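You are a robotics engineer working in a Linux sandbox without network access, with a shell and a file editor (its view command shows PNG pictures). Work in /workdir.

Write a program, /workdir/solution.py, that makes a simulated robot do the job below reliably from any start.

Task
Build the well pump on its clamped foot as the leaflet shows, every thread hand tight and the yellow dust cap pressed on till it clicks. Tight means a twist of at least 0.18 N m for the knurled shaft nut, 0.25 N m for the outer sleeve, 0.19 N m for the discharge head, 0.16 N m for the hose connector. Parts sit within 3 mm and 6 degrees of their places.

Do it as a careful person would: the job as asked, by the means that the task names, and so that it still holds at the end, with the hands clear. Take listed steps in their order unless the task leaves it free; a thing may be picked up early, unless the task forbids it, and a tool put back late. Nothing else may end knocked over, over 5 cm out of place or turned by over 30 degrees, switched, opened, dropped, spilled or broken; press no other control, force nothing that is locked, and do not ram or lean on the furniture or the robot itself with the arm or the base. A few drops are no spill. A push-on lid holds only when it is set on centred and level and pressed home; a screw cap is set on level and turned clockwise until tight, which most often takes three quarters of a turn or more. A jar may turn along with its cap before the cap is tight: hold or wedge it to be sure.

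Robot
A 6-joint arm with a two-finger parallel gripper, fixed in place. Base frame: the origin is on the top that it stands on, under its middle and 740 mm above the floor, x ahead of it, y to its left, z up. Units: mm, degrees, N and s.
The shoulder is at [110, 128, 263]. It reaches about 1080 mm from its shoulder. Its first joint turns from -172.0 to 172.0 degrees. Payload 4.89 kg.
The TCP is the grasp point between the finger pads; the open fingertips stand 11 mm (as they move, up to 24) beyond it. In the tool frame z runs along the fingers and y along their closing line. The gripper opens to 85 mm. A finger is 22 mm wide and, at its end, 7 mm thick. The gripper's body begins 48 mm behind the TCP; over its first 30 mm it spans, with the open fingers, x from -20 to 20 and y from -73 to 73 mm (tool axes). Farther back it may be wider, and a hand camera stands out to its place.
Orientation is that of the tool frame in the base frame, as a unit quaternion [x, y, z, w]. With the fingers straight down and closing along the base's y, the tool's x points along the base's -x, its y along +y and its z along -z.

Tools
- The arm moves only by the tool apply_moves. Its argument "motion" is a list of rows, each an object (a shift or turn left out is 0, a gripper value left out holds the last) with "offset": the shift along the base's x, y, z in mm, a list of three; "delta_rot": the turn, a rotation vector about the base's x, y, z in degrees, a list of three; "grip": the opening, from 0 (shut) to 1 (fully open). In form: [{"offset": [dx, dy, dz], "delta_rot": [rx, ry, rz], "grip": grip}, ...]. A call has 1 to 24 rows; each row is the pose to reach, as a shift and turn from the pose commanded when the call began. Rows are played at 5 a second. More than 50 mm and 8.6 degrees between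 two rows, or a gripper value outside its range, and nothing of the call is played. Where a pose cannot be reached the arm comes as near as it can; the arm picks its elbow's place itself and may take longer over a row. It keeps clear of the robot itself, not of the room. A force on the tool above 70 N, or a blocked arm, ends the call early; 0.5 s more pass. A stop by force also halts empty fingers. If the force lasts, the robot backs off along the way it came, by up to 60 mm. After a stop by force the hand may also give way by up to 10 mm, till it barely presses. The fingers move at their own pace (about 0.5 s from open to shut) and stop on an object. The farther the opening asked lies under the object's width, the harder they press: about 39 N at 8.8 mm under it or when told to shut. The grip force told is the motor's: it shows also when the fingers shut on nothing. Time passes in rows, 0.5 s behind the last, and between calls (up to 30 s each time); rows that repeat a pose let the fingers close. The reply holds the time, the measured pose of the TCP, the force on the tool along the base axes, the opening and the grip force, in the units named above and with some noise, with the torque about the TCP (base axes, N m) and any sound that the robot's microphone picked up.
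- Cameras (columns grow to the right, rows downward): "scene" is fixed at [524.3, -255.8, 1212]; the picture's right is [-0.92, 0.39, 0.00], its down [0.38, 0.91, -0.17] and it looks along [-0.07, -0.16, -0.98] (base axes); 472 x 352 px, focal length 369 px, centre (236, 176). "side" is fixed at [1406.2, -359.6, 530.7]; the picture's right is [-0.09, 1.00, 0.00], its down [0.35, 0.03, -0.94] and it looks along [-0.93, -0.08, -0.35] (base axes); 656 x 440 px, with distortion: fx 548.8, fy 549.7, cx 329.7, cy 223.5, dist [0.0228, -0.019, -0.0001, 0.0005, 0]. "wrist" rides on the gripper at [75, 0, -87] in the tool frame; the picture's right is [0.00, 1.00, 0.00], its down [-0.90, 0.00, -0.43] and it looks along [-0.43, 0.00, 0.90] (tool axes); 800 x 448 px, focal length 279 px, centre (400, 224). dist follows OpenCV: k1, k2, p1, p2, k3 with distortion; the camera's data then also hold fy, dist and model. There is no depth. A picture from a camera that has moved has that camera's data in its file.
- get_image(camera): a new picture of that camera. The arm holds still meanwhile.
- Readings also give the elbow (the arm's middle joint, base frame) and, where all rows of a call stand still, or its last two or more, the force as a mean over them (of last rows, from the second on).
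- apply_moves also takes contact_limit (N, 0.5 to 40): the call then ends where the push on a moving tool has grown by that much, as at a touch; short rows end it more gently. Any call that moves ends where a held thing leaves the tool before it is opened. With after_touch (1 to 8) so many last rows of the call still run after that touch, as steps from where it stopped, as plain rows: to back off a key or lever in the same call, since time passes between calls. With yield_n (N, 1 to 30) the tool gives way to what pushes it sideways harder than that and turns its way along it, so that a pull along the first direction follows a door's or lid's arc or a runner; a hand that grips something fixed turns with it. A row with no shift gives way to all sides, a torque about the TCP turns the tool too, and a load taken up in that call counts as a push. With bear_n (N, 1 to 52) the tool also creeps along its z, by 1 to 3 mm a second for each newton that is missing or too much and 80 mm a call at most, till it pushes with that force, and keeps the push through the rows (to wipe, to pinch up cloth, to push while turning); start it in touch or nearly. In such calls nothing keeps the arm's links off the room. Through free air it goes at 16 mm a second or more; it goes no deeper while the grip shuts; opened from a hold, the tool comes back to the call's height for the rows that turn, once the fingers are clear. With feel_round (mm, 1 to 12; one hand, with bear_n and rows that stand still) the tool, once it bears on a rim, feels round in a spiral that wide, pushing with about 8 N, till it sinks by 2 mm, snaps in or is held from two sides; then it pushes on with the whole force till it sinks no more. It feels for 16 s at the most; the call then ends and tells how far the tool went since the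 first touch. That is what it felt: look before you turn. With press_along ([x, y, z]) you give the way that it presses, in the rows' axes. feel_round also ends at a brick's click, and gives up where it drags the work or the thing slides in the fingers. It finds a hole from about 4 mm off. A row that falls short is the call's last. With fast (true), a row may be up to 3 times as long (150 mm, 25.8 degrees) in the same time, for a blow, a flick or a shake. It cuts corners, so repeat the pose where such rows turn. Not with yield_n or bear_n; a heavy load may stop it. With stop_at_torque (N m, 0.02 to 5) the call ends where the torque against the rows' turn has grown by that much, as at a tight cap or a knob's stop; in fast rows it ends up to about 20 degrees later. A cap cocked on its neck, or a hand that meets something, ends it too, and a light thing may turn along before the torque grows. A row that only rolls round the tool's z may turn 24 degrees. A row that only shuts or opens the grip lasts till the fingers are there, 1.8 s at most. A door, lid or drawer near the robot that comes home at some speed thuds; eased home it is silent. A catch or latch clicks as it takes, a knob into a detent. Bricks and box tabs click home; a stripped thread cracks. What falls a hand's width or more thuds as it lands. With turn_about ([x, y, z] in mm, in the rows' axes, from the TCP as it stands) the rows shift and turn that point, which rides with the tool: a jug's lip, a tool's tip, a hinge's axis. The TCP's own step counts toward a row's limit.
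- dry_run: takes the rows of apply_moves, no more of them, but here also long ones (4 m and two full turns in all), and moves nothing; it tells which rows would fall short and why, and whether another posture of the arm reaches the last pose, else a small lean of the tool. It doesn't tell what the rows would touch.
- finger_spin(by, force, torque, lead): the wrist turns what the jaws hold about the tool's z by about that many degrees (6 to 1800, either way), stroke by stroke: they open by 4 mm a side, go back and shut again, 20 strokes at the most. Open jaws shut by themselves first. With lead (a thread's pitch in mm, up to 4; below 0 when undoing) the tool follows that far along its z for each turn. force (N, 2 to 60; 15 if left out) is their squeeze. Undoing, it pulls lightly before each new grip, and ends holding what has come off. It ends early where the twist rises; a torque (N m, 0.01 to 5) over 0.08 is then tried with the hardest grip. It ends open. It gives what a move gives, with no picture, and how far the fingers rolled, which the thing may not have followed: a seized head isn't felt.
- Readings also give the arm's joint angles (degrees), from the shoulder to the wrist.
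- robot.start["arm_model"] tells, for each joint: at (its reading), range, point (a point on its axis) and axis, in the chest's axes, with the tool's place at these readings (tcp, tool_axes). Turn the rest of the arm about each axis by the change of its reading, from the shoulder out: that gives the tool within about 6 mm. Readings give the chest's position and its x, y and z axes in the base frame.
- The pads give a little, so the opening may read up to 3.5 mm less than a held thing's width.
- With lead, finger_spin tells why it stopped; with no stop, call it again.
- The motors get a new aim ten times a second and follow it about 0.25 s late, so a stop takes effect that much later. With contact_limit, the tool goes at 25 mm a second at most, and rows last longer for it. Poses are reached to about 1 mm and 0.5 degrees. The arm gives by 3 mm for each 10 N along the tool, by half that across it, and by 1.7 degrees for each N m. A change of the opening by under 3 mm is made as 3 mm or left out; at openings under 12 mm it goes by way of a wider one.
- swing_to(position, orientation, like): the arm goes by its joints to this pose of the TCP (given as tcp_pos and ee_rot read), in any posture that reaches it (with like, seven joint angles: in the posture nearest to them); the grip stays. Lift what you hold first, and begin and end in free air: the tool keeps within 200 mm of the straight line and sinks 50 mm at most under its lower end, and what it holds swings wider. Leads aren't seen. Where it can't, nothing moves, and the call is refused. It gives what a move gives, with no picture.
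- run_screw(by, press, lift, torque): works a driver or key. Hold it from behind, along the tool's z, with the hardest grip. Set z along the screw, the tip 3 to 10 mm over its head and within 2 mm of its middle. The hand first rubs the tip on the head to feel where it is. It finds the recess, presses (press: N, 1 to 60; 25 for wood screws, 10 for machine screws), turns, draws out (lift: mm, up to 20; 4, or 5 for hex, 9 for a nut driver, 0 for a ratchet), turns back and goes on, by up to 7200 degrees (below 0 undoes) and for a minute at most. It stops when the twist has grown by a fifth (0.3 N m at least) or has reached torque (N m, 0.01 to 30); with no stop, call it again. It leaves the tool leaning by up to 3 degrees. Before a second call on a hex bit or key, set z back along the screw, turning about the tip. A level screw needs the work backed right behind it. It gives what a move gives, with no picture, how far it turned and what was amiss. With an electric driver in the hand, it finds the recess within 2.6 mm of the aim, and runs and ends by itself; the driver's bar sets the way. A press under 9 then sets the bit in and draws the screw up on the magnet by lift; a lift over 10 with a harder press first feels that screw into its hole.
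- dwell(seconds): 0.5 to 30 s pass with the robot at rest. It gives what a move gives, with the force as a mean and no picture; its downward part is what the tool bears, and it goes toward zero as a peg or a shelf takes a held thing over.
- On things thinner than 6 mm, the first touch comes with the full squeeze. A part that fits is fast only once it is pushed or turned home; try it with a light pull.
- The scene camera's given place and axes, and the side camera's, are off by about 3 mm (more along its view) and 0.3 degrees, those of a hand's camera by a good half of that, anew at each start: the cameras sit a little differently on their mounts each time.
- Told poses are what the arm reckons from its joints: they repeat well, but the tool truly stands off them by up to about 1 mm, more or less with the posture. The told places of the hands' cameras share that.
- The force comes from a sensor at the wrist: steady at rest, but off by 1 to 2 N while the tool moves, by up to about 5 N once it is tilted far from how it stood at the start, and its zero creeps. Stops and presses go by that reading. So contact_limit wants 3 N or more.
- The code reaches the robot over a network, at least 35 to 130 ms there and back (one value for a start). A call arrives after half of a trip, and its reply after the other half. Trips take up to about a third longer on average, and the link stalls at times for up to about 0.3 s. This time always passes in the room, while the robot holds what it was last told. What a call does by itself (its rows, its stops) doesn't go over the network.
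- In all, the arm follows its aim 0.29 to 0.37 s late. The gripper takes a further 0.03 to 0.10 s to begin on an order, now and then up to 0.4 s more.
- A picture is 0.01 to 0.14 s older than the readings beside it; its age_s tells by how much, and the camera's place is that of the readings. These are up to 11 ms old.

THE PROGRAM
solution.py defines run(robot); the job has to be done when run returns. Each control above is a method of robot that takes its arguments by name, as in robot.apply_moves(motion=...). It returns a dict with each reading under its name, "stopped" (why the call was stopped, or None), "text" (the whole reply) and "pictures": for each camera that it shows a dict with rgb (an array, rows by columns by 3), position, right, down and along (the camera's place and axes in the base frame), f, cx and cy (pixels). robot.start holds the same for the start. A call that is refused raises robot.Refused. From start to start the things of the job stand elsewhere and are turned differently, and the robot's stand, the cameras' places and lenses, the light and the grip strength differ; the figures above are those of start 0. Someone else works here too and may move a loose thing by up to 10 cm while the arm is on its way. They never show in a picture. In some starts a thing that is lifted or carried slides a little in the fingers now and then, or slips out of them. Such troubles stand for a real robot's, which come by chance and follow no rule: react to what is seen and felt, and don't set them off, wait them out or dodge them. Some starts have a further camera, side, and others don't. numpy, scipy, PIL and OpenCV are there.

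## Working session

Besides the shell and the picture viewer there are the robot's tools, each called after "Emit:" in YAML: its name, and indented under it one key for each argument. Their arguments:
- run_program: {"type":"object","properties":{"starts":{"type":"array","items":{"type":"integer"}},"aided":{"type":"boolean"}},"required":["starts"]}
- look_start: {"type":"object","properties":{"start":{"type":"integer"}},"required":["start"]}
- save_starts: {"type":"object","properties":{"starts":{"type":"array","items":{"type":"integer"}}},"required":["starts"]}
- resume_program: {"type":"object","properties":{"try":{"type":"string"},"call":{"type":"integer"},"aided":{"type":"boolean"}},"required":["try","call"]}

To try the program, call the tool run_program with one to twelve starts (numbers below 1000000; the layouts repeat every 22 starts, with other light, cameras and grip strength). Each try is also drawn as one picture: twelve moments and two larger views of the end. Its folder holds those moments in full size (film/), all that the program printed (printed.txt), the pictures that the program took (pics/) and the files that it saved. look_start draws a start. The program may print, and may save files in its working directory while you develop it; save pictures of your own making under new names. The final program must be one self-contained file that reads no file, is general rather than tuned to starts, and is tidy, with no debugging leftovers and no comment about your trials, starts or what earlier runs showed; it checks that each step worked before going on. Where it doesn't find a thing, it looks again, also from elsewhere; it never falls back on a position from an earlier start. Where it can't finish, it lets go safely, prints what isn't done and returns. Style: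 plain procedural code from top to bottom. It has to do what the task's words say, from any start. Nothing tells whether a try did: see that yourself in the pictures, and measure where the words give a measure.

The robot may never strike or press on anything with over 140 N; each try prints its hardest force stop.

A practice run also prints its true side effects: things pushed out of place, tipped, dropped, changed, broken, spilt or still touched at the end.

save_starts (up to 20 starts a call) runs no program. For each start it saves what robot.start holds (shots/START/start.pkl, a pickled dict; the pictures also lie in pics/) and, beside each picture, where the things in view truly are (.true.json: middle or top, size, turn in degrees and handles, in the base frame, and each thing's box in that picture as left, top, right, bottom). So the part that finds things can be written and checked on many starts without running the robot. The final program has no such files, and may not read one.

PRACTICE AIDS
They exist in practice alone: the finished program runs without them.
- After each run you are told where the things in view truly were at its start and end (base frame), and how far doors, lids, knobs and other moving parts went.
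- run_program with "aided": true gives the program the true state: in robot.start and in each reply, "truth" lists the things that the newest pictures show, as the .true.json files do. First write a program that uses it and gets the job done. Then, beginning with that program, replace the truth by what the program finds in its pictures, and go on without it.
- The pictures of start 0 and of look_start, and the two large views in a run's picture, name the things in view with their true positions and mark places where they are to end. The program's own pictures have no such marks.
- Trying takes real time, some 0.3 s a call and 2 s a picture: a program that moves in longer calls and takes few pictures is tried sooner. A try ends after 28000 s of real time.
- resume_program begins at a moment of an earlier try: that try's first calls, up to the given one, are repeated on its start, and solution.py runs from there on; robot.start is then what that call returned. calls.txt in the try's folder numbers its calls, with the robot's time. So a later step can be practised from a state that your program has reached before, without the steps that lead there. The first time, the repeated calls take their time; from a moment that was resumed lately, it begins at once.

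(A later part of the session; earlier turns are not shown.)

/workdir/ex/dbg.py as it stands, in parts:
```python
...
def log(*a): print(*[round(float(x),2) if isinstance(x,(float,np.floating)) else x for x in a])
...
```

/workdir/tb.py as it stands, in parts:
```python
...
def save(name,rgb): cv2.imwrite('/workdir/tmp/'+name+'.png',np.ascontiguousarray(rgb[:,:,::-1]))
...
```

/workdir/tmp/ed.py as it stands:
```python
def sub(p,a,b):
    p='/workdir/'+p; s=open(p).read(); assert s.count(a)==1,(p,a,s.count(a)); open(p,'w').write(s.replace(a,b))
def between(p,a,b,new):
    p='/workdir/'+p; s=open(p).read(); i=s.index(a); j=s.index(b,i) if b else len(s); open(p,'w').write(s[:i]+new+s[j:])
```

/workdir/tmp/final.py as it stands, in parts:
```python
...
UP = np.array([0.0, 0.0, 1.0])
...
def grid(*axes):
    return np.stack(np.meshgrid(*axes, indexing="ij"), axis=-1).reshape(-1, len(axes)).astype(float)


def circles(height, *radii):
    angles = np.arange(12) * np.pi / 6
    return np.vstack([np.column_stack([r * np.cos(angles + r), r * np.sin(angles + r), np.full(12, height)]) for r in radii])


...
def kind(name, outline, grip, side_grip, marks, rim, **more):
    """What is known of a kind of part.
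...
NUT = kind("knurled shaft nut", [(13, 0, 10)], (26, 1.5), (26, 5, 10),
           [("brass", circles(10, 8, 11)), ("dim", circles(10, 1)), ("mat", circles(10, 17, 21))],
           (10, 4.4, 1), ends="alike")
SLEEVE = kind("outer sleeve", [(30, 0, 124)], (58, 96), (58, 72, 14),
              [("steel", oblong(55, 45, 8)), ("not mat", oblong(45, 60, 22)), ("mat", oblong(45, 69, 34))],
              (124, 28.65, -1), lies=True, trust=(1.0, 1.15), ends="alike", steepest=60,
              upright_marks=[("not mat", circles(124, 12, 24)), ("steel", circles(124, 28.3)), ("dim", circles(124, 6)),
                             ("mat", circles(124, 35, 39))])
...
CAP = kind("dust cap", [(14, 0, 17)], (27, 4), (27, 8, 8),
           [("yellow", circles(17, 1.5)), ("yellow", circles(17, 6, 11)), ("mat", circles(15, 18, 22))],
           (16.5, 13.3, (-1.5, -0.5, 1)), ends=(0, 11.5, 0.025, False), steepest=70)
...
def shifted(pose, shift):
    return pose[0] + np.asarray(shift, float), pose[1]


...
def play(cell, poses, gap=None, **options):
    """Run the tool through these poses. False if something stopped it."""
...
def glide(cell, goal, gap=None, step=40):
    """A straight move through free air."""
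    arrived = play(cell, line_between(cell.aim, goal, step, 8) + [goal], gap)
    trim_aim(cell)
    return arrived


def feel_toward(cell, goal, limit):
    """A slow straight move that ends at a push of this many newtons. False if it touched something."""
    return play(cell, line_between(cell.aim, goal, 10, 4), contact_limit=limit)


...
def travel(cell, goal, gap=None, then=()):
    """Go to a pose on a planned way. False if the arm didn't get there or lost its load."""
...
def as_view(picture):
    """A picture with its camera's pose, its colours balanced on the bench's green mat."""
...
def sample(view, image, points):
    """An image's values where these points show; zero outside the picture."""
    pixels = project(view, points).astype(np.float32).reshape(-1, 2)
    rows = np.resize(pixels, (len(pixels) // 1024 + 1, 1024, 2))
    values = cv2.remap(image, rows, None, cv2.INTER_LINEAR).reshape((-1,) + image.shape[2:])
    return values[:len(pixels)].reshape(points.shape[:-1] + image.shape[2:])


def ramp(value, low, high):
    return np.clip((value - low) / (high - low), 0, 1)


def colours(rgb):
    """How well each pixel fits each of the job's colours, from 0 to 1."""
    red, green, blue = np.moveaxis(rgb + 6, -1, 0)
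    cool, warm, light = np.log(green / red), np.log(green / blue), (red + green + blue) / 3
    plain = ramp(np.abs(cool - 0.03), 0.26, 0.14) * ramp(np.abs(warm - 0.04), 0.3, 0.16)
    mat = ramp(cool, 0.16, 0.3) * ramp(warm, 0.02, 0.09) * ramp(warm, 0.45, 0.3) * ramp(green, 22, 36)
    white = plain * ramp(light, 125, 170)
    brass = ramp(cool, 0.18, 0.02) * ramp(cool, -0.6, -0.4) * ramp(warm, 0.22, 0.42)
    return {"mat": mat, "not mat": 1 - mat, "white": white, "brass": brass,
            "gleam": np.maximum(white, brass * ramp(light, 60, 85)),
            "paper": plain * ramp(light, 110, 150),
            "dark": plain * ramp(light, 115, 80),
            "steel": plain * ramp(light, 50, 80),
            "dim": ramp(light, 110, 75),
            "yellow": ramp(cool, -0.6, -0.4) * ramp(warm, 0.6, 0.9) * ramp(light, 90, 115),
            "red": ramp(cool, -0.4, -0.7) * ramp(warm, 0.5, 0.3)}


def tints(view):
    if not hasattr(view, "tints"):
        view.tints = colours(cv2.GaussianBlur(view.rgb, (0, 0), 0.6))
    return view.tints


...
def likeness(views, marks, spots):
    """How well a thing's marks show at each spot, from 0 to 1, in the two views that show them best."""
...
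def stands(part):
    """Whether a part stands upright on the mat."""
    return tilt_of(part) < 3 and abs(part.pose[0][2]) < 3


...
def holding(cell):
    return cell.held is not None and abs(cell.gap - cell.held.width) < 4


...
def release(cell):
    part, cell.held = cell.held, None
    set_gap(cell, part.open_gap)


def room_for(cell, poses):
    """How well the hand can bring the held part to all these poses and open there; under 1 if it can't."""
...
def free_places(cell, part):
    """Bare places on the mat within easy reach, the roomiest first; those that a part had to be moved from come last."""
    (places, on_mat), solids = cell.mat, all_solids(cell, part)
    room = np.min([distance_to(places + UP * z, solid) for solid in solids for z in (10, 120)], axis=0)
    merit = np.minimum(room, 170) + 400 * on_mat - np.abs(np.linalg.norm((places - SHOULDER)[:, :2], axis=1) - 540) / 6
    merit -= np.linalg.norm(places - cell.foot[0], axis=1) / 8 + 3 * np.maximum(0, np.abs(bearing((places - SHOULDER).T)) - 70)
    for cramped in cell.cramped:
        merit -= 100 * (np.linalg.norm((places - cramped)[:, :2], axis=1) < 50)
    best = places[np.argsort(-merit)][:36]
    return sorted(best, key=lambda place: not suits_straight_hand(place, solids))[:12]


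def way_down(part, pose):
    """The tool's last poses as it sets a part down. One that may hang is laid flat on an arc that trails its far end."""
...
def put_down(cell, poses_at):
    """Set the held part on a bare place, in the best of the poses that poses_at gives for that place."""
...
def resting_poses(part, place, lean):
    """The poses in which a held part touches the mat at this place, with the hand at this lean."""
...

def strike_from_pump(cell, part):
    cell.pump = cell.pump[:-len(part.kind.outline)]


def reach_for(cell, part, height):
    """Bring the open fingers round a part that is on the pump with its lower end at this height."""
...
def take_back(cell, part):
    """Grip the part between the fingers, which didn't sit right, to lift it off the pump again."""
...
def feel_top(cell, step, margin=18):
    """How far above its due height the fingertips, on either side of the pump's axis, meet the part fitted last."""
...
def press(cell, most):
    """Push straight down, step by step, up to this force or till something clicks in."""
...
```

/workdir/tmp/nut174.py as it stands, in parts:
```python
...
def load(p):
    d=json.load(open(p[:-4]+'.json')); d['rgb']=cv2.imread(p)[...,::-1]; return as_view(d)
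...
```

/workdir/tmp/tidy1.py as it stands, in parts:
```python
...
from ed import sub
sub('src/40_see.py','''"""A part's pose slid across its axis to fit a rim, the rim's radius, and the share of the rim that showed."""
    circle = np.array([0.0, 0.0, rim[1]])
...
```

```bash
cd /workdir && ./pr 055_start254 200 | awk '/DONE 9/{exit} {print}' | grep -v "^dry\|^no route" | head -120; awk '$2>820 && $2<850' runs/055_start254/calls.txt | grep image
```

```text
things 15 [ 126.22 -573.68   10.  ] leaflet [-119.98 -698.68    0.  ] 84.39
foot 0.89 [  99.65 -408.96   90.48]
calib [ 100.01 -410.5    -0.75   -0.2     1.21    0.01   -0.03   -0.04] res [-0.29  0.04  0.01 -0.12  0.21  0.33  0.1   0.09  0.   -0.24 -0.03 -0.1 ]
17 bus 1.00/-1 hea 1.00/-1 rin 0.98/-1 spi 0.96/-1 imp 0.95/-1 bow 0.95/-1 imp 0.95/-1 pop 0.95/-1 bow 0.94/-1 imp 0.94/-1 bow 0.94/-1 bow 0.94/-1 nut 0.90/-1 imp 0.85/-1 con 0.84/-1 sle 0.83/-1 cap 0
EARLY outer sleeve [ -58.72 -367.39   29.5 ]
band [ -68.81 -366.97  192.09] 0.23
PICK [ -21.43 -356.82   33.62] -167.91 40.0 -17.79
  picking outer sleeve [  -8.19 -353.98   29.5 ]
PUT [ 262.76 -587.09    0.  ] 16.45 tilt 89.95
   L5 t 137.4 part [ 132.3 -229.4   30. ] F [0.2, -3.7, -1.2] g 59.2 41.8 TOUCH 
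EARLY hose connector [   3.05 -542.21   16.  ]
PICK [   1.88 -539.49   28.03] 284.28 -40.0 -3.53
  picking hose connector [   7.53 -561.69   16.  ]
   L6 t 154.0 [4.4, -548.9, 39.7] F [-0.9, -3.8, -0.5] g 36.8 17.7 TOUCH 
RETRY
17 bus 1.00/-1 hea 0.99/-1 rin 0.98/-1 sle 0.97/-1 spi 0.97/-1 pop 0.96/-1 imp 0.95/-1 imp 0.95/-1 bow 0.94/-1 imp 0.94/-1 bow 0.94/-1 bow 0.94/-1 bow 0.93/-1 nut 0.89/-1 imp 0.86/-1 con 0.85/-1 cap 0
rim [ -0.86  -0.49 -11.  ] 0.96
PICK [ 122.54 -297.63   28.21] 300.0 -25.0 19.24
  picking strainer ring [ 119.89 -293.05    0.  ]
  grip [-0.74 -0.28  0.  ] 0.81 57.6 41.3 y -0.02
   L6 t 221.6 part [-0.1 -0.3 21.8] F [-0.5, -2.8, 1.3] g 57.6 41.5 TOUCH 
== DONE 1 t 225.1
EARLY hose connector [  10.86 -561.79   16.  ]
PICK [   7.75 -560.43   27.1 ] 280.83 -45.0 1.41
  picking hose connector [  11.86 -581.93   16.  ]
PUT [ 220.64 -402.09    0.  ] 15.99 tilt 89.95
   L5 t 249.3 part [105.9  -7.3  16.1] F [1.2, -3.8, 1.9] g 20.4 41.7 TOUCH 
EARLY dust cap [  37.25 -370.58    8.5 ]
easing out [ 195.86 -427.1    64.93] -1.12
rim [ 0.61  0.27 -8.5 ] 0.94
PICK [  42.82 -369.43   29.74] 190.0 15.0 -7.09
  picking dust cap [  37.86 -370.31    0.  ]
  grip [-0.84 -0.39  0.  ] 0.65 26.8 42.1 y 0.07
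PUT [ 196.65 -339.44    0.  ] 26.8 tilt 0.14
   L5 t 299.6 part [96.9 71.5 32.4] F [0.5, 0.2, 0.2] g 26.8 42.2 TOUCH 
rim [ 0.77  2.25 -5.25] 1.0
PICK [  35.42 -464.24   26.44] 0.0 -20.0 -0.8
  picking stage impeller [  29.62 -464.24    0.  ]
  grip [-0.37 -0.34  0.  ] 0.69 40.0 42.0 y -0.93
PUT [ 241.7  -494.59    0.  ] 21.27 tilt 0.44
   L5 t 331.4 part [141.8 -84.4  -0.1] F [-1.2, -1.4, 1.1] g 40.0 40.9 TOUCH 
rim [ 1.54 -0.3  -5.4 ] 0.99
PICK [ 238.16 -490.63   26.58] 140.0 -25.0 12.33
  picking stage impeller [ 243.24 -494.89    0.  ]
  grip [-0.55 -0.29  0.  ] 0.76 39.6 41.5 y 0.1
   L12 t 361.4 part [ -0.1   0.2 134.3] F [-0.8, -5.1, -11.9] g 39.6 41.7 TOUCH 
   felt round t 378.8 part [ -0.1   0.4 132.3] F [-21.3, 1.9, 6.6] g 39.6 42.1  ['went: [0.5, 0.2, -2.7]']
   pushed t 382.6 part [ 0.1 -2.6 55.7] F [-18.4, -3.3, 6.5] g 39.6 42.1  
   L4 t 392.8 [102.3, -413.9, 99.0] F [-0.9, -3.7, 1.4] g 20.4 0.1 TOUCH 
  top 5.48
  pressed -0.02 [-0.6  5.6 37.6] 0
== DONE 2 t 409.7
rim [  1.12   1.85 -10.  ] 1.0
neighbour gone discharge head 0.0 [ 272.84 -335.14   17.5 ]
neighbour gone dust cap 0.44 [ 196.65 -339.44    8.53]
RETRY
15 bus 1.00/-1 hea 0.99/-1 sle 0.97/-1 spi 0.96/-1 imp 0.96/-1 imp 0.96/-1 bow 0.95/-1 pop 0.95/-1 bow 0.94/-1 imp 0.94/-1 bow 0.94/-1 bow 0.93/-1 nut 0.91/-1 con 0.81/-1 cap 0.75/-1
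rim [  1.54   1.67 -10.  ] 0.99
PICK [ 198.42 -468.34   26.51] 230.0 -25.0 17.46
  picking diffuser bowl [ 202.21 -463.82    0.  ]
  grip [-0.31  0.4   0.  ] 0.92 50.8 41.7 y 0.35
   L6 t 475.5 part [ 0.2  0.5 54.3] F [-0.6, -2.3, 0.1] g 50.8 42.0 TOUCH 
== DONE 3 t 478.8
rim [-1.19 -0.97 -5.25] 1.0
PICK [ -51.76 -692.22   26.27] 270.0 -35.0 16.32
  picking stage impeller [ -51.76 -684.54    0.  ]
  grip [-0.25  0.16  0.  ] 0.83 40.0 41.5 y 0.26
   L12 t 507.5 part [ -0.2   1.1 127.4] F [-1.2, -4.3, -3.5] g 40.0 42.2 TOUCH 
   pushed t 510.5 part [-0.1  0.9 75.3] F [-1.4, -0.2, 9.9] g 40.0 41.8  
   L4 t 519.5 [101.6, -412.8, 111.5] F [-1.3, -2.6, 0.1] g 19.6 0.0 TOUCH 
  top 0.98
  pressed 0.08 [-2.6  4.4 35.3] 0
== DONE 4 t 530.7
rim [  2.76   2.48 -10.  ] 0.97
PICK [ 178.43 -580.64   26.51] 330.0 -25.0 14.37
  picking diffuser bowl [ 173.33 -577.69    0.  ]
  grip [-0.41 -0.42  0.  ] 0.83 50.4 41.3 y -0.56
   L6 t 552.5 part [-0.2  0.1 71.1] F [-0.4, -3.1, 2.0] g 50.4 41.9 TOUCH 
== DONE 5 t 555.5
rim [-0.39 -0.63 -5.25] 1.0
PICK [ 212.21 -716.34   26.58] 270.0 -25.0 19.97
  picking stage impeller [ 212.21 -709.72    0.  ]
  grip [-0.34  0.44  0.  ] 0.9 39.6 42.0 y 0.33
   pushed t 587.2 part [ 0.  -0.1 92.1] F [0.9, 0.3, 14.9] g 39.6 42.3  
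   L4 t 595.6 [99.2, -413.3, 128.4] F [-0.1, -2.7, 0.9] g 19.6 0.1 TOUCH 
  top 0.88
  pressed -0.02 [ 2.9  2.6 37. ] 0
== DONE 6 t 607.8
rim [  2.8    0.53 -10.  ] 1.0
PICK [ 305.25 -699.86   26.51] 280.0 -25.0 19.98
  picking diffuser bowl [ 304.22 -694.06    0.  ]
  grip [0.11 0.39 0.  ] 1.0 50.8 42.1 y 0.56
   L6 t 633.0 part [ 0.3 -0.4 88.1] F [0.3, -2.7, 1.5] g 50.8 41.7 TOUCH 
== DONE 7 t 636.1
rim [-0.99 -0.25 -5.25] 1.0
PICK [   3.49 -860.88   26.58] 330.0 -25.0 18.39
  picking stage impeller [  -2.25 -857.56    0.  ]
  grip [-0.5  -0.71  0.  ] 0.79 40.0 41.7 y -0.19
   L12 t 665.5 part [ -0.5  -0.4 130.8] F [-0.5, -4.4, -7.8] g 40.0 41.3 TOUCH 
   pushed t 667.3 part [ -0.5  -0.3 113.7] F [-0.4, 2.4, 18.3] g 40.0 41.4  
   L4 t 674.7 [100.6, -413.0, 150.5] F [-1.1, -3.6, 1.3] g 20.4 0.1 TOUCH 
  top 5.98
  pressed -0.12 [-0.8  5.7 36.7] 0
== DONE 8 t 690.3
rim [  2.04   0.65 -10.  ] 0.99
PICK [ 185.8  -791.06   26.51] 270.0 -25.0 19.99
  picking diffuser bowl [ 185.8  -785.16    0.  ]
  grip [-0.54  0.29  0.  ] 1.0 50.8 41.7 y 0.29
   L6 t 718.5 part [  0.3  -0.1 104.4] F [-0.1, -2.7, 1.4] g 50.8 41.4 TOUCH 
438 825.6 s get_image
443 837.5 s get_image
```

```bash
cd /workdir && ls runs/055_start254/pics | grep -E "^(43[0-9]|44[0-9]|45[0-9]|46[0-9])_.*png"; python3 - <<'E'
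from PIL import Image
import glob
fs=[f for f in sorted(glob.glob('runs/055_start254/pics/*_wrist.png')) if 430<=int(f.split('/')[-1].split('_')[0])<=460][:4]
W=Image.new('RGB',(1600,896))
for k,f in enumerate(fs): W.paste(Image.open(f),((k%2)*800,(k//2)*448))
W.save('tmp/v.png'); print(fs)
E
```

```text
430_wrist.png
438_wrist.png
444_wrist.png
456_wrist.png
461_wrist.png
['runs/055_start254/pics/430_wrist.png', 'runs/055_start254/pics/438_wrist.png', 'runs/055_start254/pics/444_wrist.png', 'runs/055_start254/pics/456_wrist.png']
```

View /workdir/tmp/v.png

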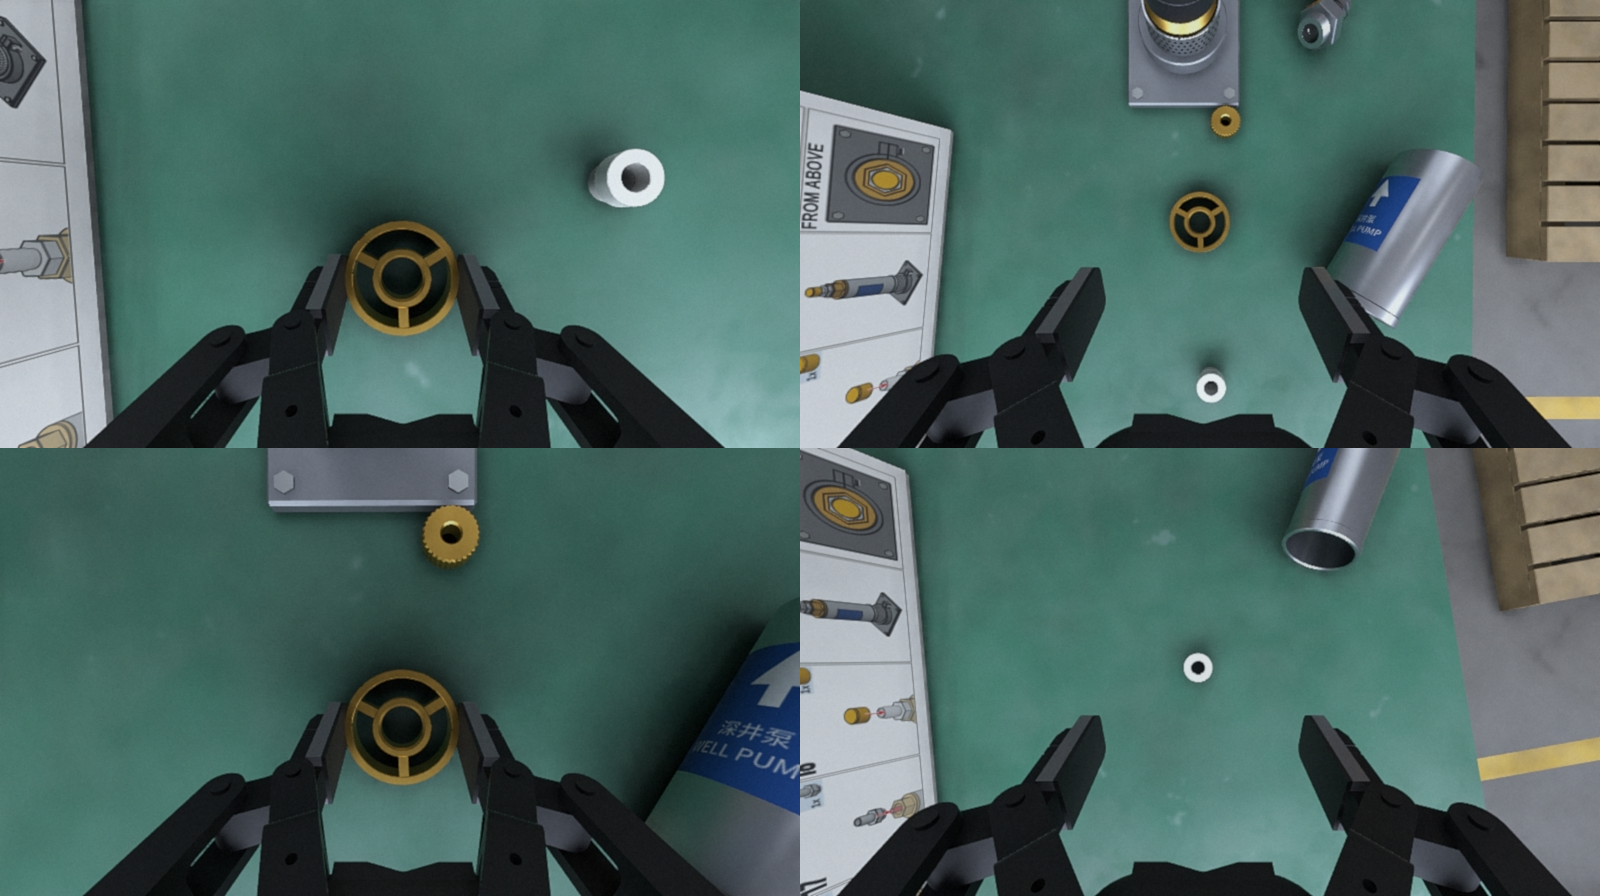

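```bash
cd /workdir && python3 - <<'E'
from PIL import Image
import glob,json,numpy as np
fs=sorted(glob.glob('runs/055_start254/pics/*_wrist.png'),key=lambda f:int(f.split('/')[-1].split('_')[0]))
sel=[f for f in fs if 462<=int(f.split('/')[-1].split('_')[0])<=520][:4]
W=Image.new('RGB',(1600,896))
for k,f in enumerate(sel): W.paste(Image.open(f),((k%2)*800,(k//2)*448)); print(f,json.load(open(f[:-3]+'json'))['position'])
W.save('tmp/v.png')
E
```

```text
runs/055_start254/pics/487_wrist.png [160.3, -322.6, 245.3]
runs/055_start254/pics/492_wrist.png [132.7, -253.8, 111.0]
runs/055_start254/pics/501_wrist.png [96.8, -752.5, 245.2]
runs/055_start254/pics/506_wrist.png [109.2, -677.6, 110.8]
```

View /workdir/tmp/v.png

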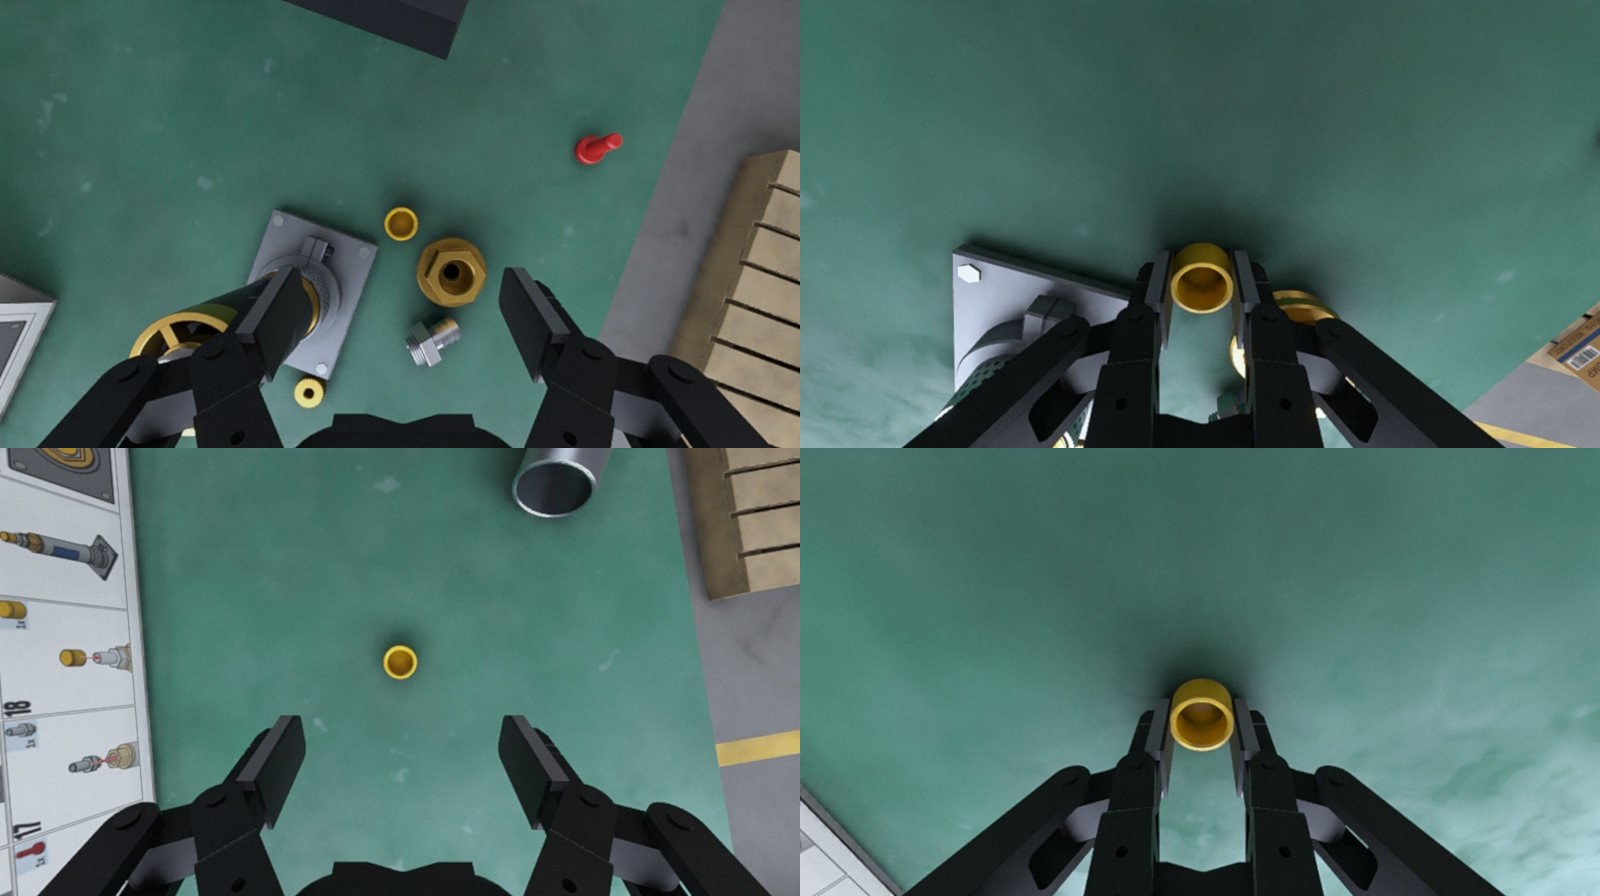

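```bash
cd /workdir && cat > tmp/nutcap.py <<'E'
import sys,re,glob,json; sys.path.insert(0,'/workdir/tmp')
from final import *
from PIL import Image
def load(f):
    d=json.load(open(f[:-3]+'json')); d['rgb']=np.array(Image.open(f).convert('RGB')); return as_view(d)
def num(f): return int(f.split('/')[-1].split('_')[0])
if __name__=='__main__':
  for d in sorted(glob.glob('runs/055_*')+glob.glob('runs/049_*')+glob.glob('runs/046_*')+glob.glob('runs/044_*')):
    t=open(d+'/printed.txt').read()
    pos={}
    for n in ('knurled shaft nut','dust cap'):
        m=re.search(r'picking '+n+r' \[([^\]]*)\]',t)
        if m: pos[n]=np.array(m.group(1).split(),float)
    if len(pos)<2: continue
    fs=sorted(glob.glob(d+'/pics/*_wrist.png'),key=num)
    V=[load(f) for f in fs if abs(json.load(open(f[:-3]+'json'))['position'][2]-450)<3][:6]
    out=[]
    for n,pts in (('knurled shaft nut',circles(10,8,11)),('dust cap',circles(17,6,11))):
        w=[]
        for v in V:
            P=pos[n]*[1,1,0]+pts
            if sample(v,tints(v)['brass'],P).mean()>0.7:
                c=sample(v,cv2.GaussianBlur(v.rgb,(0,0),0.6),P)+6
                w.append(np.median(np.log(c[:,1]/c[:,2])))
        out.append(' '.join('%.2f'%x for x in w).ljust(32))
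    print(d[5:],*out)
E
python3 tmp/nutcap.py
```

```text
044_start152 0.68 0.71 0.59 0.57              1.00 1.11 0.94 0.82             
044_start153 0.62 0.65 0.70 0.70 0.68 0.72    1.05 1.06 1.07 1.08 0.99 1.01   
044_start154 0.69 0.73 0.58 0.56              1.07 1.04 0.91 0.97 0.73 0.66   
044_start155 0.62 0.61 0.66 0.67              0.96 0.94 0.99 0.70             
044_start156 0.64 0.69 0.69 0.67 0.61 0.58    1.28 1.00 0.82 0.97             
044_start157 0.66 0.57 0.65 0.69 0.56 0.58    0.99 0.90 0.85 0.89             
044_start158 0.63 0.69 0.58                   1.13 1.08 1.22 1.04 1.07        
044_start159 0.64 0.62 0.68 0.62 0.68         0.86 0.76 0.80 0.86 0.79 0.86   
044_start161 0.70 0.71 0.65 0.60 0.62         0.98 1.04 0.87 0.79             
044_start162 0.69 0.69                        0.82 1.11 0.85 1.21             
044_start163 0.70 0.66 0.60 0.64              1.11 1.14 1.05 1.07 0.96 0.89   
046_start165 0.66 0.63 0.56 0.67 0.60         0.90 0.95 0.88                  
046_start167 0.61 0.62 0.59 0.64 0.61         0.90 1.06 1.01 1.06 0.47 0.57   
046_start168 0.51 0.57 0.67 0.60              1.15 1.15 0.93 0.95 0.76        
046_start169 0.58 0.65 0.56 0.54              1.10 1.00 1.00 1.03 0.86 1.04   
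046_start170 0.46 0.56 0.57 0.69 0.73         0.81 1.11 1.17 1.14             
046_start171 0.69 0.65 0.61 0.67 0.59         1.25 1.11 1.00 1.01             
046_start173 0.64 0.71 0.62 0.63              1.24 1.12 1.02 0.96             
046_start176 0.70 0.76 0.68 0.65 0.60         1.01 1.08 1.16 1.20 1.09 0.99   
049_start178 0.61 0.66 0.69 0.60 0.54         1.11 0.97                       
049_start179 0.62 0.57 0.64 0.72 0.66 0.54    0.91 0.90 0.97 0.95 0.75        
049_start180 0.65 0.70 0.66 0.67              1.22 1.29 1.14 1.22 1.18        
049_start181 0.62 0.69                        1.02 1.00 1.08 0.81             
049_start182 0.70 0.68 0.62 0.67 0.63         1.28 1.35 1.41 1.33             
049_start183 0.67 0.72 0.69 0.62 0.53         1.00 1.07 0.94 0.81             
049_start184 0.68 0.67 0.63 0.56 0.49         1.11 1.14 0.98 0.83 0.92        
049_start185 0.54 0.58 0.63 0.61 0.70 0.66    0.93 0.84 1.04 1.08 1.03        
049_start186 0.52 0.62 0.71 0.74 0.54 0.56    0.96 0.88 1.11 0.99             
049_start187 0.71 0.68 0.64 0.56              0.93 0.77 0.62                  
049_start188 0.60 0.59 0.65 0.68 0.59 0.65    1.08 1.08 1.04 1.00             
049_start189 0.64 0.63 0.63 0.67 0.67 0.60    0.83 1.11 1.17 1.17 0.63 0.71   
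055_start190 0.63 0.53                        0.97 0.94 0.77                  
055_start191 0.69 0.66 0.64 0.68 0.62 0.65    1.22 1.19 1.14 1.07 1.12 1.26   
055_start192 0.68 0.71 0.58 0.56 0.48         1.11 1.12 0.77 0.99             
055_start193 0.65 0.63                        1.14 0.98 0.70                  
055_start194 0.63 0.73 0.66 0.59              1.11 1.09 1.03                  
055_start195 0.44 0.47 0.70 0.72 0.67 0.66    1.23 1.21 1.12 1.04 0.98        
055_start196 0.53 0.52 0.65 0.69              0.85 0.74 0.97 1.09             
055_start197 0.61 0.57 0.65 0.72              0.90 0.83 1.12 1.11             
055_start210 0.56 0.64 0.63 0.56 0.64         0.81 0.75 0.92 0.98             
055_start232 0.56 0.56 0.70 0.68 0.61 0.68    0.95 0.95 0.98 1.10             
055_start254                                  1.12 1.14 1.11 1.12             
055_start276 0.60 0.61 0.66 0.67 0.58 0.62    1.01 0.99 1.03 1.08             
```

```bash
cd /workdir && python3 - <<'E'
import re,glob,collections,numpy as np
S=collections.defaultdict(list); P=[]
for d in sorted(glob.glob('runs/05[5]_*')+glob.glob('runs/04[13469]_*')):
    L=open(d+'/printed.txt').read().split('\n'); last=None; held=None
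    for i,l in enumerate(L):
        m=re.match(r'rim \[.*\] ([\d.]+)',l)
        if m: last=float(m.group(1))
        m=re.match(r'  picking (.*) \[',l)
        if m:
            held=m.group(1)
            if last is not None: S[held].append(last)
            last=None
        m=re.match(r'PUT .* tilt ([\d.]+)',l)
        if m:
            n=re.search(r'part \[([^\]]*)\]',L[i+1])
            P.append((held,float(m.group(1)),float(n.group(1).split()[2]) if n else None,d[5:]))
for k,v in S.items(): print(k,len(v),np.sort(v)[:8],np.median(v))
G=collections.defaultdict(list)
for h,t,z,d in P: G[(h,int(round(t/10)*10))].append(z)
for k in sorted(G):
    v=sorted(x for x in G[k] if x is not None); print(k,len(G[k]),'none',G[k].count(None),v[:3],v[-5:])
E
```

```text
strainer ring 79 [0.03 0.03 0.07 0.08 0.1  0.14 0.15 0.15] 0.82
diffuser bowl 267 [0.01 0.02 0.02 0.02 0.02 0.05 0.05 0.06] 0.99
stage impeller 287 [0.01 0.01 0.01 0.01 0.01 0.01 0.02 0.02] 0.97
bearing spider 80 [0.05 0.1  0.11 0.11 0.13 0.13 0.14 0.16] 0.895
shaft bush 58 [0.07 0.09 0.81 0.82 0.85 0.86 0.89 0.9 ] 0.99
discharge head 83 [0.01 0.5  0.6  0.6  0.6  0.6  0.61 0.61] 0.68
valve poppet 78 [0.27 0.28 0.29 0.29 0.32 0.32 0.34 0.34] 0.995
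dust cap 89 [0.03 0.07 0.07 0.09 0.1  0.11 0.12 0.12] 0.94
knurled shaft nut 83 [0.05 0.13 0.38 0.39 0.74 0.75 0.76 0.76] 0.89
outer sleeve 56 [0.56 0.57 0.58 0.58 0.58 0.6  0.6  0.62] 0.72
hose connector 56 [0.94 0.94 0.96 0.96 0.96 0.96 0.97 0.97] 1.0
('bearing spider', 0) 10 none 0 [-0.7, -0.2, -0.1] [-0.1, 0.0, 2.0, 3.4, 4.4]
('diffuser bowl', 0) 5 none 0 [-0.2, 2.6, 2.7] [-0.2, 2.6, 2.7, 5.7, 6.0]
('discharge head', 0) 36 none 0 [-0.8, -0.5, -0.5] [0.7, 1.6, 2.0, 2.7, 4.8]
('discharge head', 100) 1 none 0 [31.7] [31.7]
('dust cap', 0) 27 none 0 [-2.4, -1.2, -0.8] [0.0, -0.0, 0.0, 0.2, 32.4]
('hose connector', 0) 65 none 0 [-0.5, -0.2, -0.2] [3.3, 4.1, 4.4, 4.7, 5.4]
('hose connector', 90) 48 none 0 [14.5, 14.9, 14.9] [16.8, 16.9, 16.9, 16.9, 17.0]
('hose connector', 100) 2 none 0 [19.9, 20.8] [19.9, 20.8]
('knurled shaft nut', 0) 26 none 0 [-0.8, -0.7, -0.6] [1.6, 1.7, 2.2, 12.4, 20.1]
('outer sleeve', 0) 66 none 0 [-1.0, -0.9, -0.5] [3.8, 4.7, 8.2, 14.8, 16.3]
('outer sleeve', 90) 33 none 0 [26.9, 28.8, 28.8] [29.9, 29.9, 30.0, 51.4, 62.4]
('stage impeller', 0) 11 none 0 [-0.3, -0.3, -0.2] [0.0, -0.0, 0.4, 0.7, 3.2]
('strainer ring', 0) 53 none 0 [2.8, 17.3, 18.5] [19.8, 19.8, 19.9, 20.1, 24.1]
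('strainer ring', 10) 1 none 0 [5.5] [5.5]
('valve poppet', 0) 13 none 0 [-1.0, -0.5, -0.4] [-0.1, -0.0, 0.2, 0.2, 0.9]
```

```bash
cd /workdir && grep -c "picking strainer" runs/04[13469]_*/printed.txt runs/055_*/printed.txt | grep -v ":1$"; grep -A4 "picking strainer" runs/055_start190/printed.txt | head; grep -n "def put_down" -A22 src/55_handle.py; grep -n "def sits_as_set_on" -B2 -A125 src/60_fit.py | grep -n "DBG"
```

```text
runs/041_start136/printed.txt:2
runs/041_start139/printed.txt:2
runs/043_start140/printed.txt:2
runs/043_start172/printed.txt:2
runs/044_start160/printed.txt:59
runs/046_start177/printed.txt:0
runs/049_start181/printed.txt:2
runs/049_start183/printed.txt:2
runs/049_start184/printed.txt:2
runs/049_start186/printed.txt:2
runs/055_start194/printed.txt:2
  picking strainer ring [ 260.01 -518.33    0.  ]
  grip [-1.07 -0.84  0.  ] 0.92 58.0 37.7 y -0.59
   {'contact_limit': 6} t 106.7 part [ 0.1 -0.1 21.9] F [0.7, 1.2, 1.6] g 58.0 38.5 TOUCH 
== DONE 1 t 110.2
rim [ 0.32  0.84 -5.25] 1.0
104:def put_down(cell, poses_at):
105-    """Set the held part on a bare place, in the best of the poses that poses_at gives for that place."""
106-    part = cell.held
107-    for place in free_places(cell, part):
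108-        merit, pose = max([(room_for(cell, (pose, shifted(pose, UP * 40))), pose) for pose in poses_at(place)],
109-                          key=lambda entry: entry[0], default=(0, None))
110-        way = way_down(part, pose) if merit > 4 else None
111-        if way and travel(cell, shifted(way[0], UP * 30), then=way) and play(cell, way[:-1], contact_limit=15):
112-            log('PUT', place, merit, 'tilt', np.degrees(np.arccos(np.clip(pose[1][2, 2], -1, 1))))  #DBG
113-            feel_toward(cell, shifted(way[-1], -UP * 12), 5)
114-            part.pose = pose
115-            part.settled = part.settled and (stands(part) or part.kind is SLEEVE)
116-            release(cell)
117-            back = -cell.aim[1][:, 2] if cell.aim[1][2, 2] > -0.75 else UP
118-            glide(cell, shifted(cell.aim, back * 50), step=20)
119-            return True
120-        if not holding(cell):
121-            return False
122-    return False
123-
124-
125-def resting_poses(part, place, lean):
126-    """The poses in which a held part touches the mat at this place, with the hand at this lean."""
6:124-    log('LOST OVER PUMP', holding(cell), part.kind.name)  #DBG
52:170-    log('  twist', np.array(readings), reached, zero, cell.gap)  #DBG
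61:179-    brief(cell, 'spin')  #DBG
115:233-        log('  flats', corner); tru(cell, CONNECTOR.name)  #DBG
```

```bash
cd /workdir && python3 - <<'E'
import re,glob,collections,numpy as np
S=collections.defaultdict(list)
for d in sorted(glob.glob('runs/05[5]_*')+glob.glob('runs/04[13469]_*')):
    held=None; done=0
    for l in open(d+'/printed.txt').read().split('\n'):
        m=re.match(r'== DONE (\d+)',l)
        if m: done=int(m.group(1))
        m=re.match(r'  top (\S+)',l)
        if m: S[done+1].append((float(m.group(1)),d[5:]))
for k in sorted(S):
    v=sorted(S[k]); print(k,len(v),[ (a,b) if a<-1 else a for a,b in v[:7]],np.median([a for a,b in v]))
E
sed -n 118,140p src/60_fit.py; sed -n 195,260p src/60_fit.py
```

```text
1 1 [(-4.86, '049_start181')] -4.86
2 70 [-0.22, -0.12, -0.12, -0.02, -0.02, 0.08, 0.08] 1.1800000000000002
3 1 [(-5.14, '049_start184')] -5.14
4 71 [(-4.52, '046_start164'), -0.12, -0.12, -0.02, 0.08, 0.08, 0.08] 0.68
6 70 [-0.22, -0.02, -0.02, -0.02, -0.02, 0.08, 0.08] 1.83
8 68 [-0.22, -0.12, -0.12, -0.02, -0.02, -0.02, -0.02] 0.88
11 67 [-0.32, -0.22, -0.22, -0.22, -0.12, -0.12, -0.02] 2.68
12 93 [(-5.1, '055_start254'), (-4.7, '055_start254'), (-4.7, '055_start254'), 0.2, 0.3, 0.3, 0.3] 0.8
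13 66 [(-1.09, '041_start134'), -0.99, -0.99, -0.89, -0.89, -0.89, -0.89] -0.59
14 66 [-0.6, -0.4, -0.3, -0.3, -0.3, -0.2, -0.2] 0.1
16 64 [0.0, 0.0, 0.1, 0.1, 0.1, 0.2, 0.2] 0.5
17 63 [0.3, 0.8, 1.1, 1.2, 1.2, 1.4, 1.4] 1.8
    return cell.foot is not None and np.linalg.norm((cell.tool[0] - cell.foot[0])[:2]) < 60


def sits_as_set_on(cell, step):
    """Let go of a part that slid in the fingers or out of them over the pump, and feel whether it sits right all the same."""
    part = cell.held
    log('LOST OVER PUMP', holding(cell), part.kind.name)  #DBG
    leave_on_pump(cell, step)
    height = step.seat + feel_top(cell, step, 22 + part.kind.height)
    if height < step.seat - (1.2 if step.kind is CAP else 3.3):
        cell.dropped.add(part.kind.name)
        strike_from_pump(cell, part)
        return False
    if height > step.entered + step.slack:
        reach_for(cell, part, height)
        take_back(cell, part)
        return False
    return True


def press_home(cell, step, part):
    """Press a part that is tight on the shaft to its seat with the fingertips. One that stays proud is taken off."""
    feel_top(cell, step)
    """Whether a part whose ends look alike has slid to its seat unturned. If so, it is taken off to be turned over."""
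    height = step.seat + feel_top(cell, step)
    if height > step.seat + 2:
        return False
    reach_for(cell, part, height)
    take_back(cell, part)
    cell.wrong_way_up = True
    return True


def screw_home(cell, step, part):
    """Run a threaded part down and make it hand tight. One that jams is undone and taken off."""
    height = step.entered
    if step.kind.ends == "alike" and step.kind.name in cell.dropped and misses_thread(cell, step, part):
        return False
    for _ in range(3):
        run_down(cell, step, part, height)
        on_flats = step.kind is CONNECTOR and go_to_flats(cell, step)
        tight = tighten(cell, 32 if on_flats else part.width, step.twist) >= step.least + 0.015
        height = step.seat + feel_top(cell, step)
        if tight and height < step.seat + 2.2:
            return True
        if tight:
            break
    reach_for(cell, part, height)
    spin(cell, -min(1800, 360 * (max(0, step.entered - height) / step.pitch + 1)), lead=-step.pitch, force=40)
    take_back(cell, part)
    return False


def go_to_flats(cell, step):
    """Bring the open fingers beside two flats of the connector's hexagon. False if they stay at its barb."""
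    barb, gap, yaw = cell.aim, cell.gap, bearing(cell.aim[1][:, 1]) - 90
    rise(cell)
    view = look_from(cell, cell.foot[0] + UP * (pump_top(cell) + 160), (yaw, yaw - 30, yaw + 30), (-25, -10))
    grip = barb
    if view is not None:
        corner = corner_bearing(view, cell.foot[0] + UP * (step.seat + 20), 17.3, (1, 0, -1))
        log('  flats', corner); tru(cell, CONNECTOR.name)  #DBG
        grip, gap = (cell.foot[0] + UP * (step.seat + 11 + fingertip(32)), hand_rotation(yaw + wrap(corner - yaw, 60))), 52
    if travel(cell, shifted(grip, UP * 50), gap):
        feel_toward(cell, grip, 8)
    return view is not None


def snap_home(cell, step, part):
    """Press the cap on till it clicks. If it doesn't, it is taken off."""
    feel_top(cell, step)
    press(cell, 25 if cell.clicks else 56)
    height = step.seat + proud(cell)
    if cell.clicks and height < step.seat + 2:
        return True
    reach_for(cell, part, height)
    take_back(cell, part)
    return False


# ---------------------------------------------------------------- the job

def step_for(kind, seat, leans, feeler, finish=None, **more):
    """One step of the leaflet.

    seat: the height of the fitted part's lower end; entered, slack: how low it goes freely, and how much may lack
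    leans: how the hand may lean as it carries the part; push: the force that counts as touching down
    feeler: the opening at which the fingertips meet the part's top; finish: what brings it home once it is set on
    pitch, spin: its thread, and the twist that ends running it down; twist, least: the twist aimed at and the one asked
```

```bash
cd /workdir && cp -r src tmp/src_055 && cat > tmp/e056.py <<'E'
import sys; sys.path.insert(0,'/workdir/tmp')
from ed import *
sub('src/60_fit.py','''def sits_as_set_on(cell, step):''','''def has_fallen_off(cell, step, height):
    """Whether the height felt shows that the part set on last isn't on the pump. If so, it is noted as dropped."""
    if height >= step.seat - (1.2 if step.kind is CAP else 3.3):
        return False
    log('FALLEN OFF', step.kind.name, height - step.seat)  #DBG
    cell.dropped.add(step.kind.name)
    strike_from_pump(cell, step.kind)
    return True


def sits_as_set_on(cell, step):''')
sub('src/60_fit.py','''    if height < step.seat - (1.2 if step.kind is CAP else 3.3):
        cell.dropped.add(part.kind.name)
        strike_from_pump(cell, part)
        return False
''','''    if has_fallen_off(cell, step, height):
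        return False
''')
sub('src/60_fit.py','''def strike_from_pump(cell, part):
    cell.pump = cell.pump[:-len(part.kind.outline)]''','''def strike_from_pump(cell, kind):
    cell.pump = cell.pump[:-len(kind.outline)]''')
sub('src/60_fit.py','''    strike_from_pump(cell, part)
    cell.parts.append(part)''','''    strike_from_pump(cell, part.kind)
    cell.parts.append(part)''')
sub('src/60_fit.py','''    if height > step.seat + 2:
        return False
    reach_for(cell, part, height)
    take_back(cell, part)
    cell.wrong_way_up = True
    return True''','''    if height > step.seat + 2:
        return False
    if not has_fallen_off(cell, step, height):
        reach_for(cell, part, height)
        take_back(cell, part)
        cell.wrong_way_up = True
    return True''')
sub('src/60_fit.py','''        height = step.seat + feel_top(cell, step)
        if tight and height''','''        height = step.seat + feel_top(cell, step)
        if has_fallen_off(cell, step, height):
            return False
        if tight and height''')
sub('src/60_fit.py','''    feel_top(cell, step)
    press(cell, 25 if''','''    if has_fallen_off(cell, step, step.seat + feel_top(cell, step)):
        return False
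    press(cell, 25 if''')
between('src/55_handle.py','def put_down(cell, poses_at):','def resting_poses(','''def put_down(cell, poses_at, sag=0):
    """Set the held part on a bare place, in the best of the poses that poses_at gives for that place.

    A touch well above the mat means that the place is taken after all, or that the part sags that much in the fingers;
    another place then tells which.
    """
    part = cell.held
    for place in free_places(cell, part):
        merit, pose = max([(room_for(cell, (pose, shifted(pose, UP * 40))), pose) for pose in poses_at(place)],
                          key=lambda entry: entry[0], default=(0, None))
        way = way_down(part, pose) if merit > 4 else None
        if way and travel(cell, shifted(way[0], UP * 30), then=way) and play(cell, way[:-1], contact_limit=15):
            log('PUT', place, merit, 'tilt', np.degrees(np.arccos(np.clip(pose[1][2, 2], -1, 1))))  #DBG
            feel_toward(cell, shifted(way[-1], -UP * 12), 5)
            early = cell.tool[0][2] - way[-1][0][2]
            if holding(cell) and early > sag + 8 + part.kind.height / 8:
                log('EARLY TOUCH', early)  #DBG
                cell.cramped.append(place)
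                cell.doubt = True
                glide(cell, shifted(cell.aim, UP * 40), step=20)
                return holding(cell) and put_down(cell, poses_at, early)
            part.pose = pose
            part.settled = part.settled and (stands(part) or part.kind is SLEEVE)
            release(cell)
            back = -cell.aim[1][:, 2] if cell.aim[1][2, 2] > -0.75 else UP
            glide(cell, shifted(cell.aim, back * 50), step=20)
            return True
        if not holding(cell):
            return False
    return False


''')
sub('src/55_handle.py','axis=1) < 50)','axis=1) < 80)')
sub('src/55_handle.py','those that a part had to be moved from come last','those near a place that proved cramped come last')
sub('src/40_see.py','''"white": white, "brass": brass,
''','''"white": white, "brass": brass,
            "pale brass": brass * ramp(warm, 0.98, 0.8),
''')
sub('src/05_kinds.py','''[("brass", circles(10, 8, 11)), ("dim", circles(10, 1)), ("mat", circles(10, 17, 21))],
           (10, 4.4, 1), ends="alike")''','''[("pale brass", circles(10, 8, 11)), ("dim", circles(10, 1)), ("mat", circles(10, 17, 21))],
           (10, 4.4, 1), colour="brass", ends="alike")''')
E
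python3 tmp/e056.py && ./mkfinal tmp/final.py && cat > tmp/nutcap2.py <<'E'
import sys; sys.path.insert(0,'/workdir/tmp')
from nutcap import *
old=[("brass",NUT.marks[0][1])]+NUT.marks[1:]
nud=grid(np.arange(-6,6.1,1),np.arange(-6,6.1,1),(0,))
def sc(V,p): return '%.2f/%.2f'%(likeness(V,old,p*[1,1,0]+nud).max(),likeness(V,NUT.marks,p*[1,1,0]+nud).max())
def pos(f): return np.array(json.load(open(f[:-3]+'json'))['position'])
for d in sorted(glob.glob('runs/055_*')+glob.glob('runs/049_*')+glob.glob('runs/046_*')+glob.glob('runs/044_*')+glob.glob('runs/043_*')):
    t=open(d+'/printed.txt').read()
    ms=re.findall(r'picking knurled shaft nut \[([^\]]*)\]',t)
    if not ms: continue
    fs=sorted(glob.glob(d+'/pics/*_wrist.png'),key=num); P=[pos(f) for f in fs]
    p=np.array(ms[0].split(),float)
    V=[load(f) for f,q in zip(fs,P) if abs(q[2]-450)<3][:6]
    C=[load(f) for f,q in zip(fs,P) if abs(q[2]-245)<3 and np.linalg.norm((q-p)[:2])<12][:1]
    print(d[5:],'survey',sc(V,p),'close',sc(C,p) if C else '')
d='runs/055_start254'; fs=sorted(glob.glob(d+'/pics/*_wrist.png'),key=num)
V=[load(f) for f in fs if abs(pos(f)[2]-450)<3][12:18]
print('cap upside down',sc(V,np.array([160,-323,0.])),'nut',sc(V,np.array([136,-487,0.])), 'close', sc([load(d+'/pics/501_wrist.png')],np.array([96,-751.5,0])))
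E
python3 tmp/nutcap2.py
```

```text
undefined set()
unused top ['run'] []
 unused in viewpoints {'score'}
 unused in bulk_of {'low', 'high'}
lines 1909 longest 128
043_start140 survey 0.98/0.98 close 1.00/1.00
043_start141 survey 0.99/0.99 close 1.00/1.00
043_start142 survey 1.00/1.00 close 1.00/1.00
043_start143 survey 0.98/0.98 close 1.00/1.00
043_start147 survey 0.99/0.99 close 1.00/0.99
043_start148 survey 0.99/0.99 close 1.00/1.00
043_start149 survey 1.00/1.00 close 1.00/1.00
043_start151 survey 1.00/1.00 close 1.00/1.00
043_start166 survey 0.86/0.86 close 0.92/0.92
043_start172 survey 1.00/1.00 close 1.00/1.00
044_start152 survey 1.00/1.00 close 1.00/1.00
044_start153 survey 0.99/0.99 close 1.00/1.00
044_start154 survey 0.97/0.97 close 1.00/1.00
044_start155 survey 1.00/1.00 close 1.00/1.00
044_start156 survey 0.95/0.95 close 0.97/0.97
044_start157 survey 0.98/0.98 close 1.00/1.00
044_start158 survey 0.98/0.98 close 1.00/1.00
044_start159 survey 1.00/1.00 close 1.00/1.00
044_start161 survey 1.00/1.00 close 1.00/1.00
044_start162 survey 0.99/0.99 close 1.00/1.00
044_start163 survey 0.99/0.99 close 1.00/1.00
046_start165 survey 0.99/0.99 close 1.00/1.00
046_start167 survey 0.98/0.98 close 1.00/1.00
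046_start168 survey 0.98/0.98 close 1.00/1.00
046_start169 survey 0.98/0.98 close 1.00/1.00
046_start170 survey 0.99/0.99 close 1.00/1.00
046_start171 survey 0.99/0.99 close 1.00/1.00
046_start173 survey 1.00/1.00 close 1.00/1.00
046_start174 survey 1.00/1.00 close 1.00/1.00
046_start175 survey 0.97/0.97 close 1.00/1.00
046_start176 survey 0.99/0.98 close 1.00/1.00
049_start178 survey 0.91/0.91 close 0.96/0.96
049_start179 survey 0.98/0.98 close 1.00/0.99
049_start180 survey 0.99/0.99 close 1.00/1.00
049_start181 survey 0.94/0.94 close 1.00/1.00
049_start182 survey 1.00/1.00 close 1.00/1.00
049_start183 survey 0.99/0.99 close 1.00/1.00
049_start184 survey 0.98/0.98 close 1.00/1.00
049_start185 survey 1.00/1.00 close 1.00/1.00
049_start186 survey 1.00/1.00 close 1.00/1.00
049_start187 survey 0.99/0.99 close 1.00/1.00
049_start188 survey 0.90/0.90 close 0.92/0.92
049_start189 survey 0.99/0.99 close 1.00/0.99
055_start190 survey 0.96/0.96 close 1.00/1.00
055_start191 survey 0.99/0.98 close 1.00/1.00
055_start192 survey 0.99/0.99 close 1.00/1.00
055_start193 survey 0.95/0.95 close 1.00/1.00
055_start194 survey 0.99/0.99 close 1.00/1.00
055_start195 survey 1.00/1.00 close 1.00/1.00
055_start196 survey 1.00/1.00 close 1.00/1.00
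055_start197 survey 0.98/0.98 close 1.00/1.00
055_start210 survey 0.87/0.87 close 0.92/0.92
055_start232 survey 0.91/0.91 close 0.93/0.92
055_start254 survey 0.00/0.00 close 0.89/0.53
055_start276 survey 0.89/0.89 close 0.92/0.92
cap upside down 0.90/0.58 nut 0.91/0.91 close 0.90/0.56
```

```bash
cd /workdir && python3 - <<'E'
import sys; sys.path.insert(0,'/workdir/tmp')
from ed import *
sub('src/55_handle.py','shifted(way[0], UP * 30), then=way)','shifted(way[0], UP * 42), then=way)')
sub('src/55_handle.py','(pose, shifted(pose, UP * 40))), pose)','(pose, shifted(pose, UP * 42))), pose)')
E
./mkfinal tmp/final.py; ./mk < ex/plain.py
```

```text
undefined set()
unused top ['run'] []
 unused in viewpoints {'score'}
 unused in bulk_of {'high', 'low'}
lines 1909 longest 128
```

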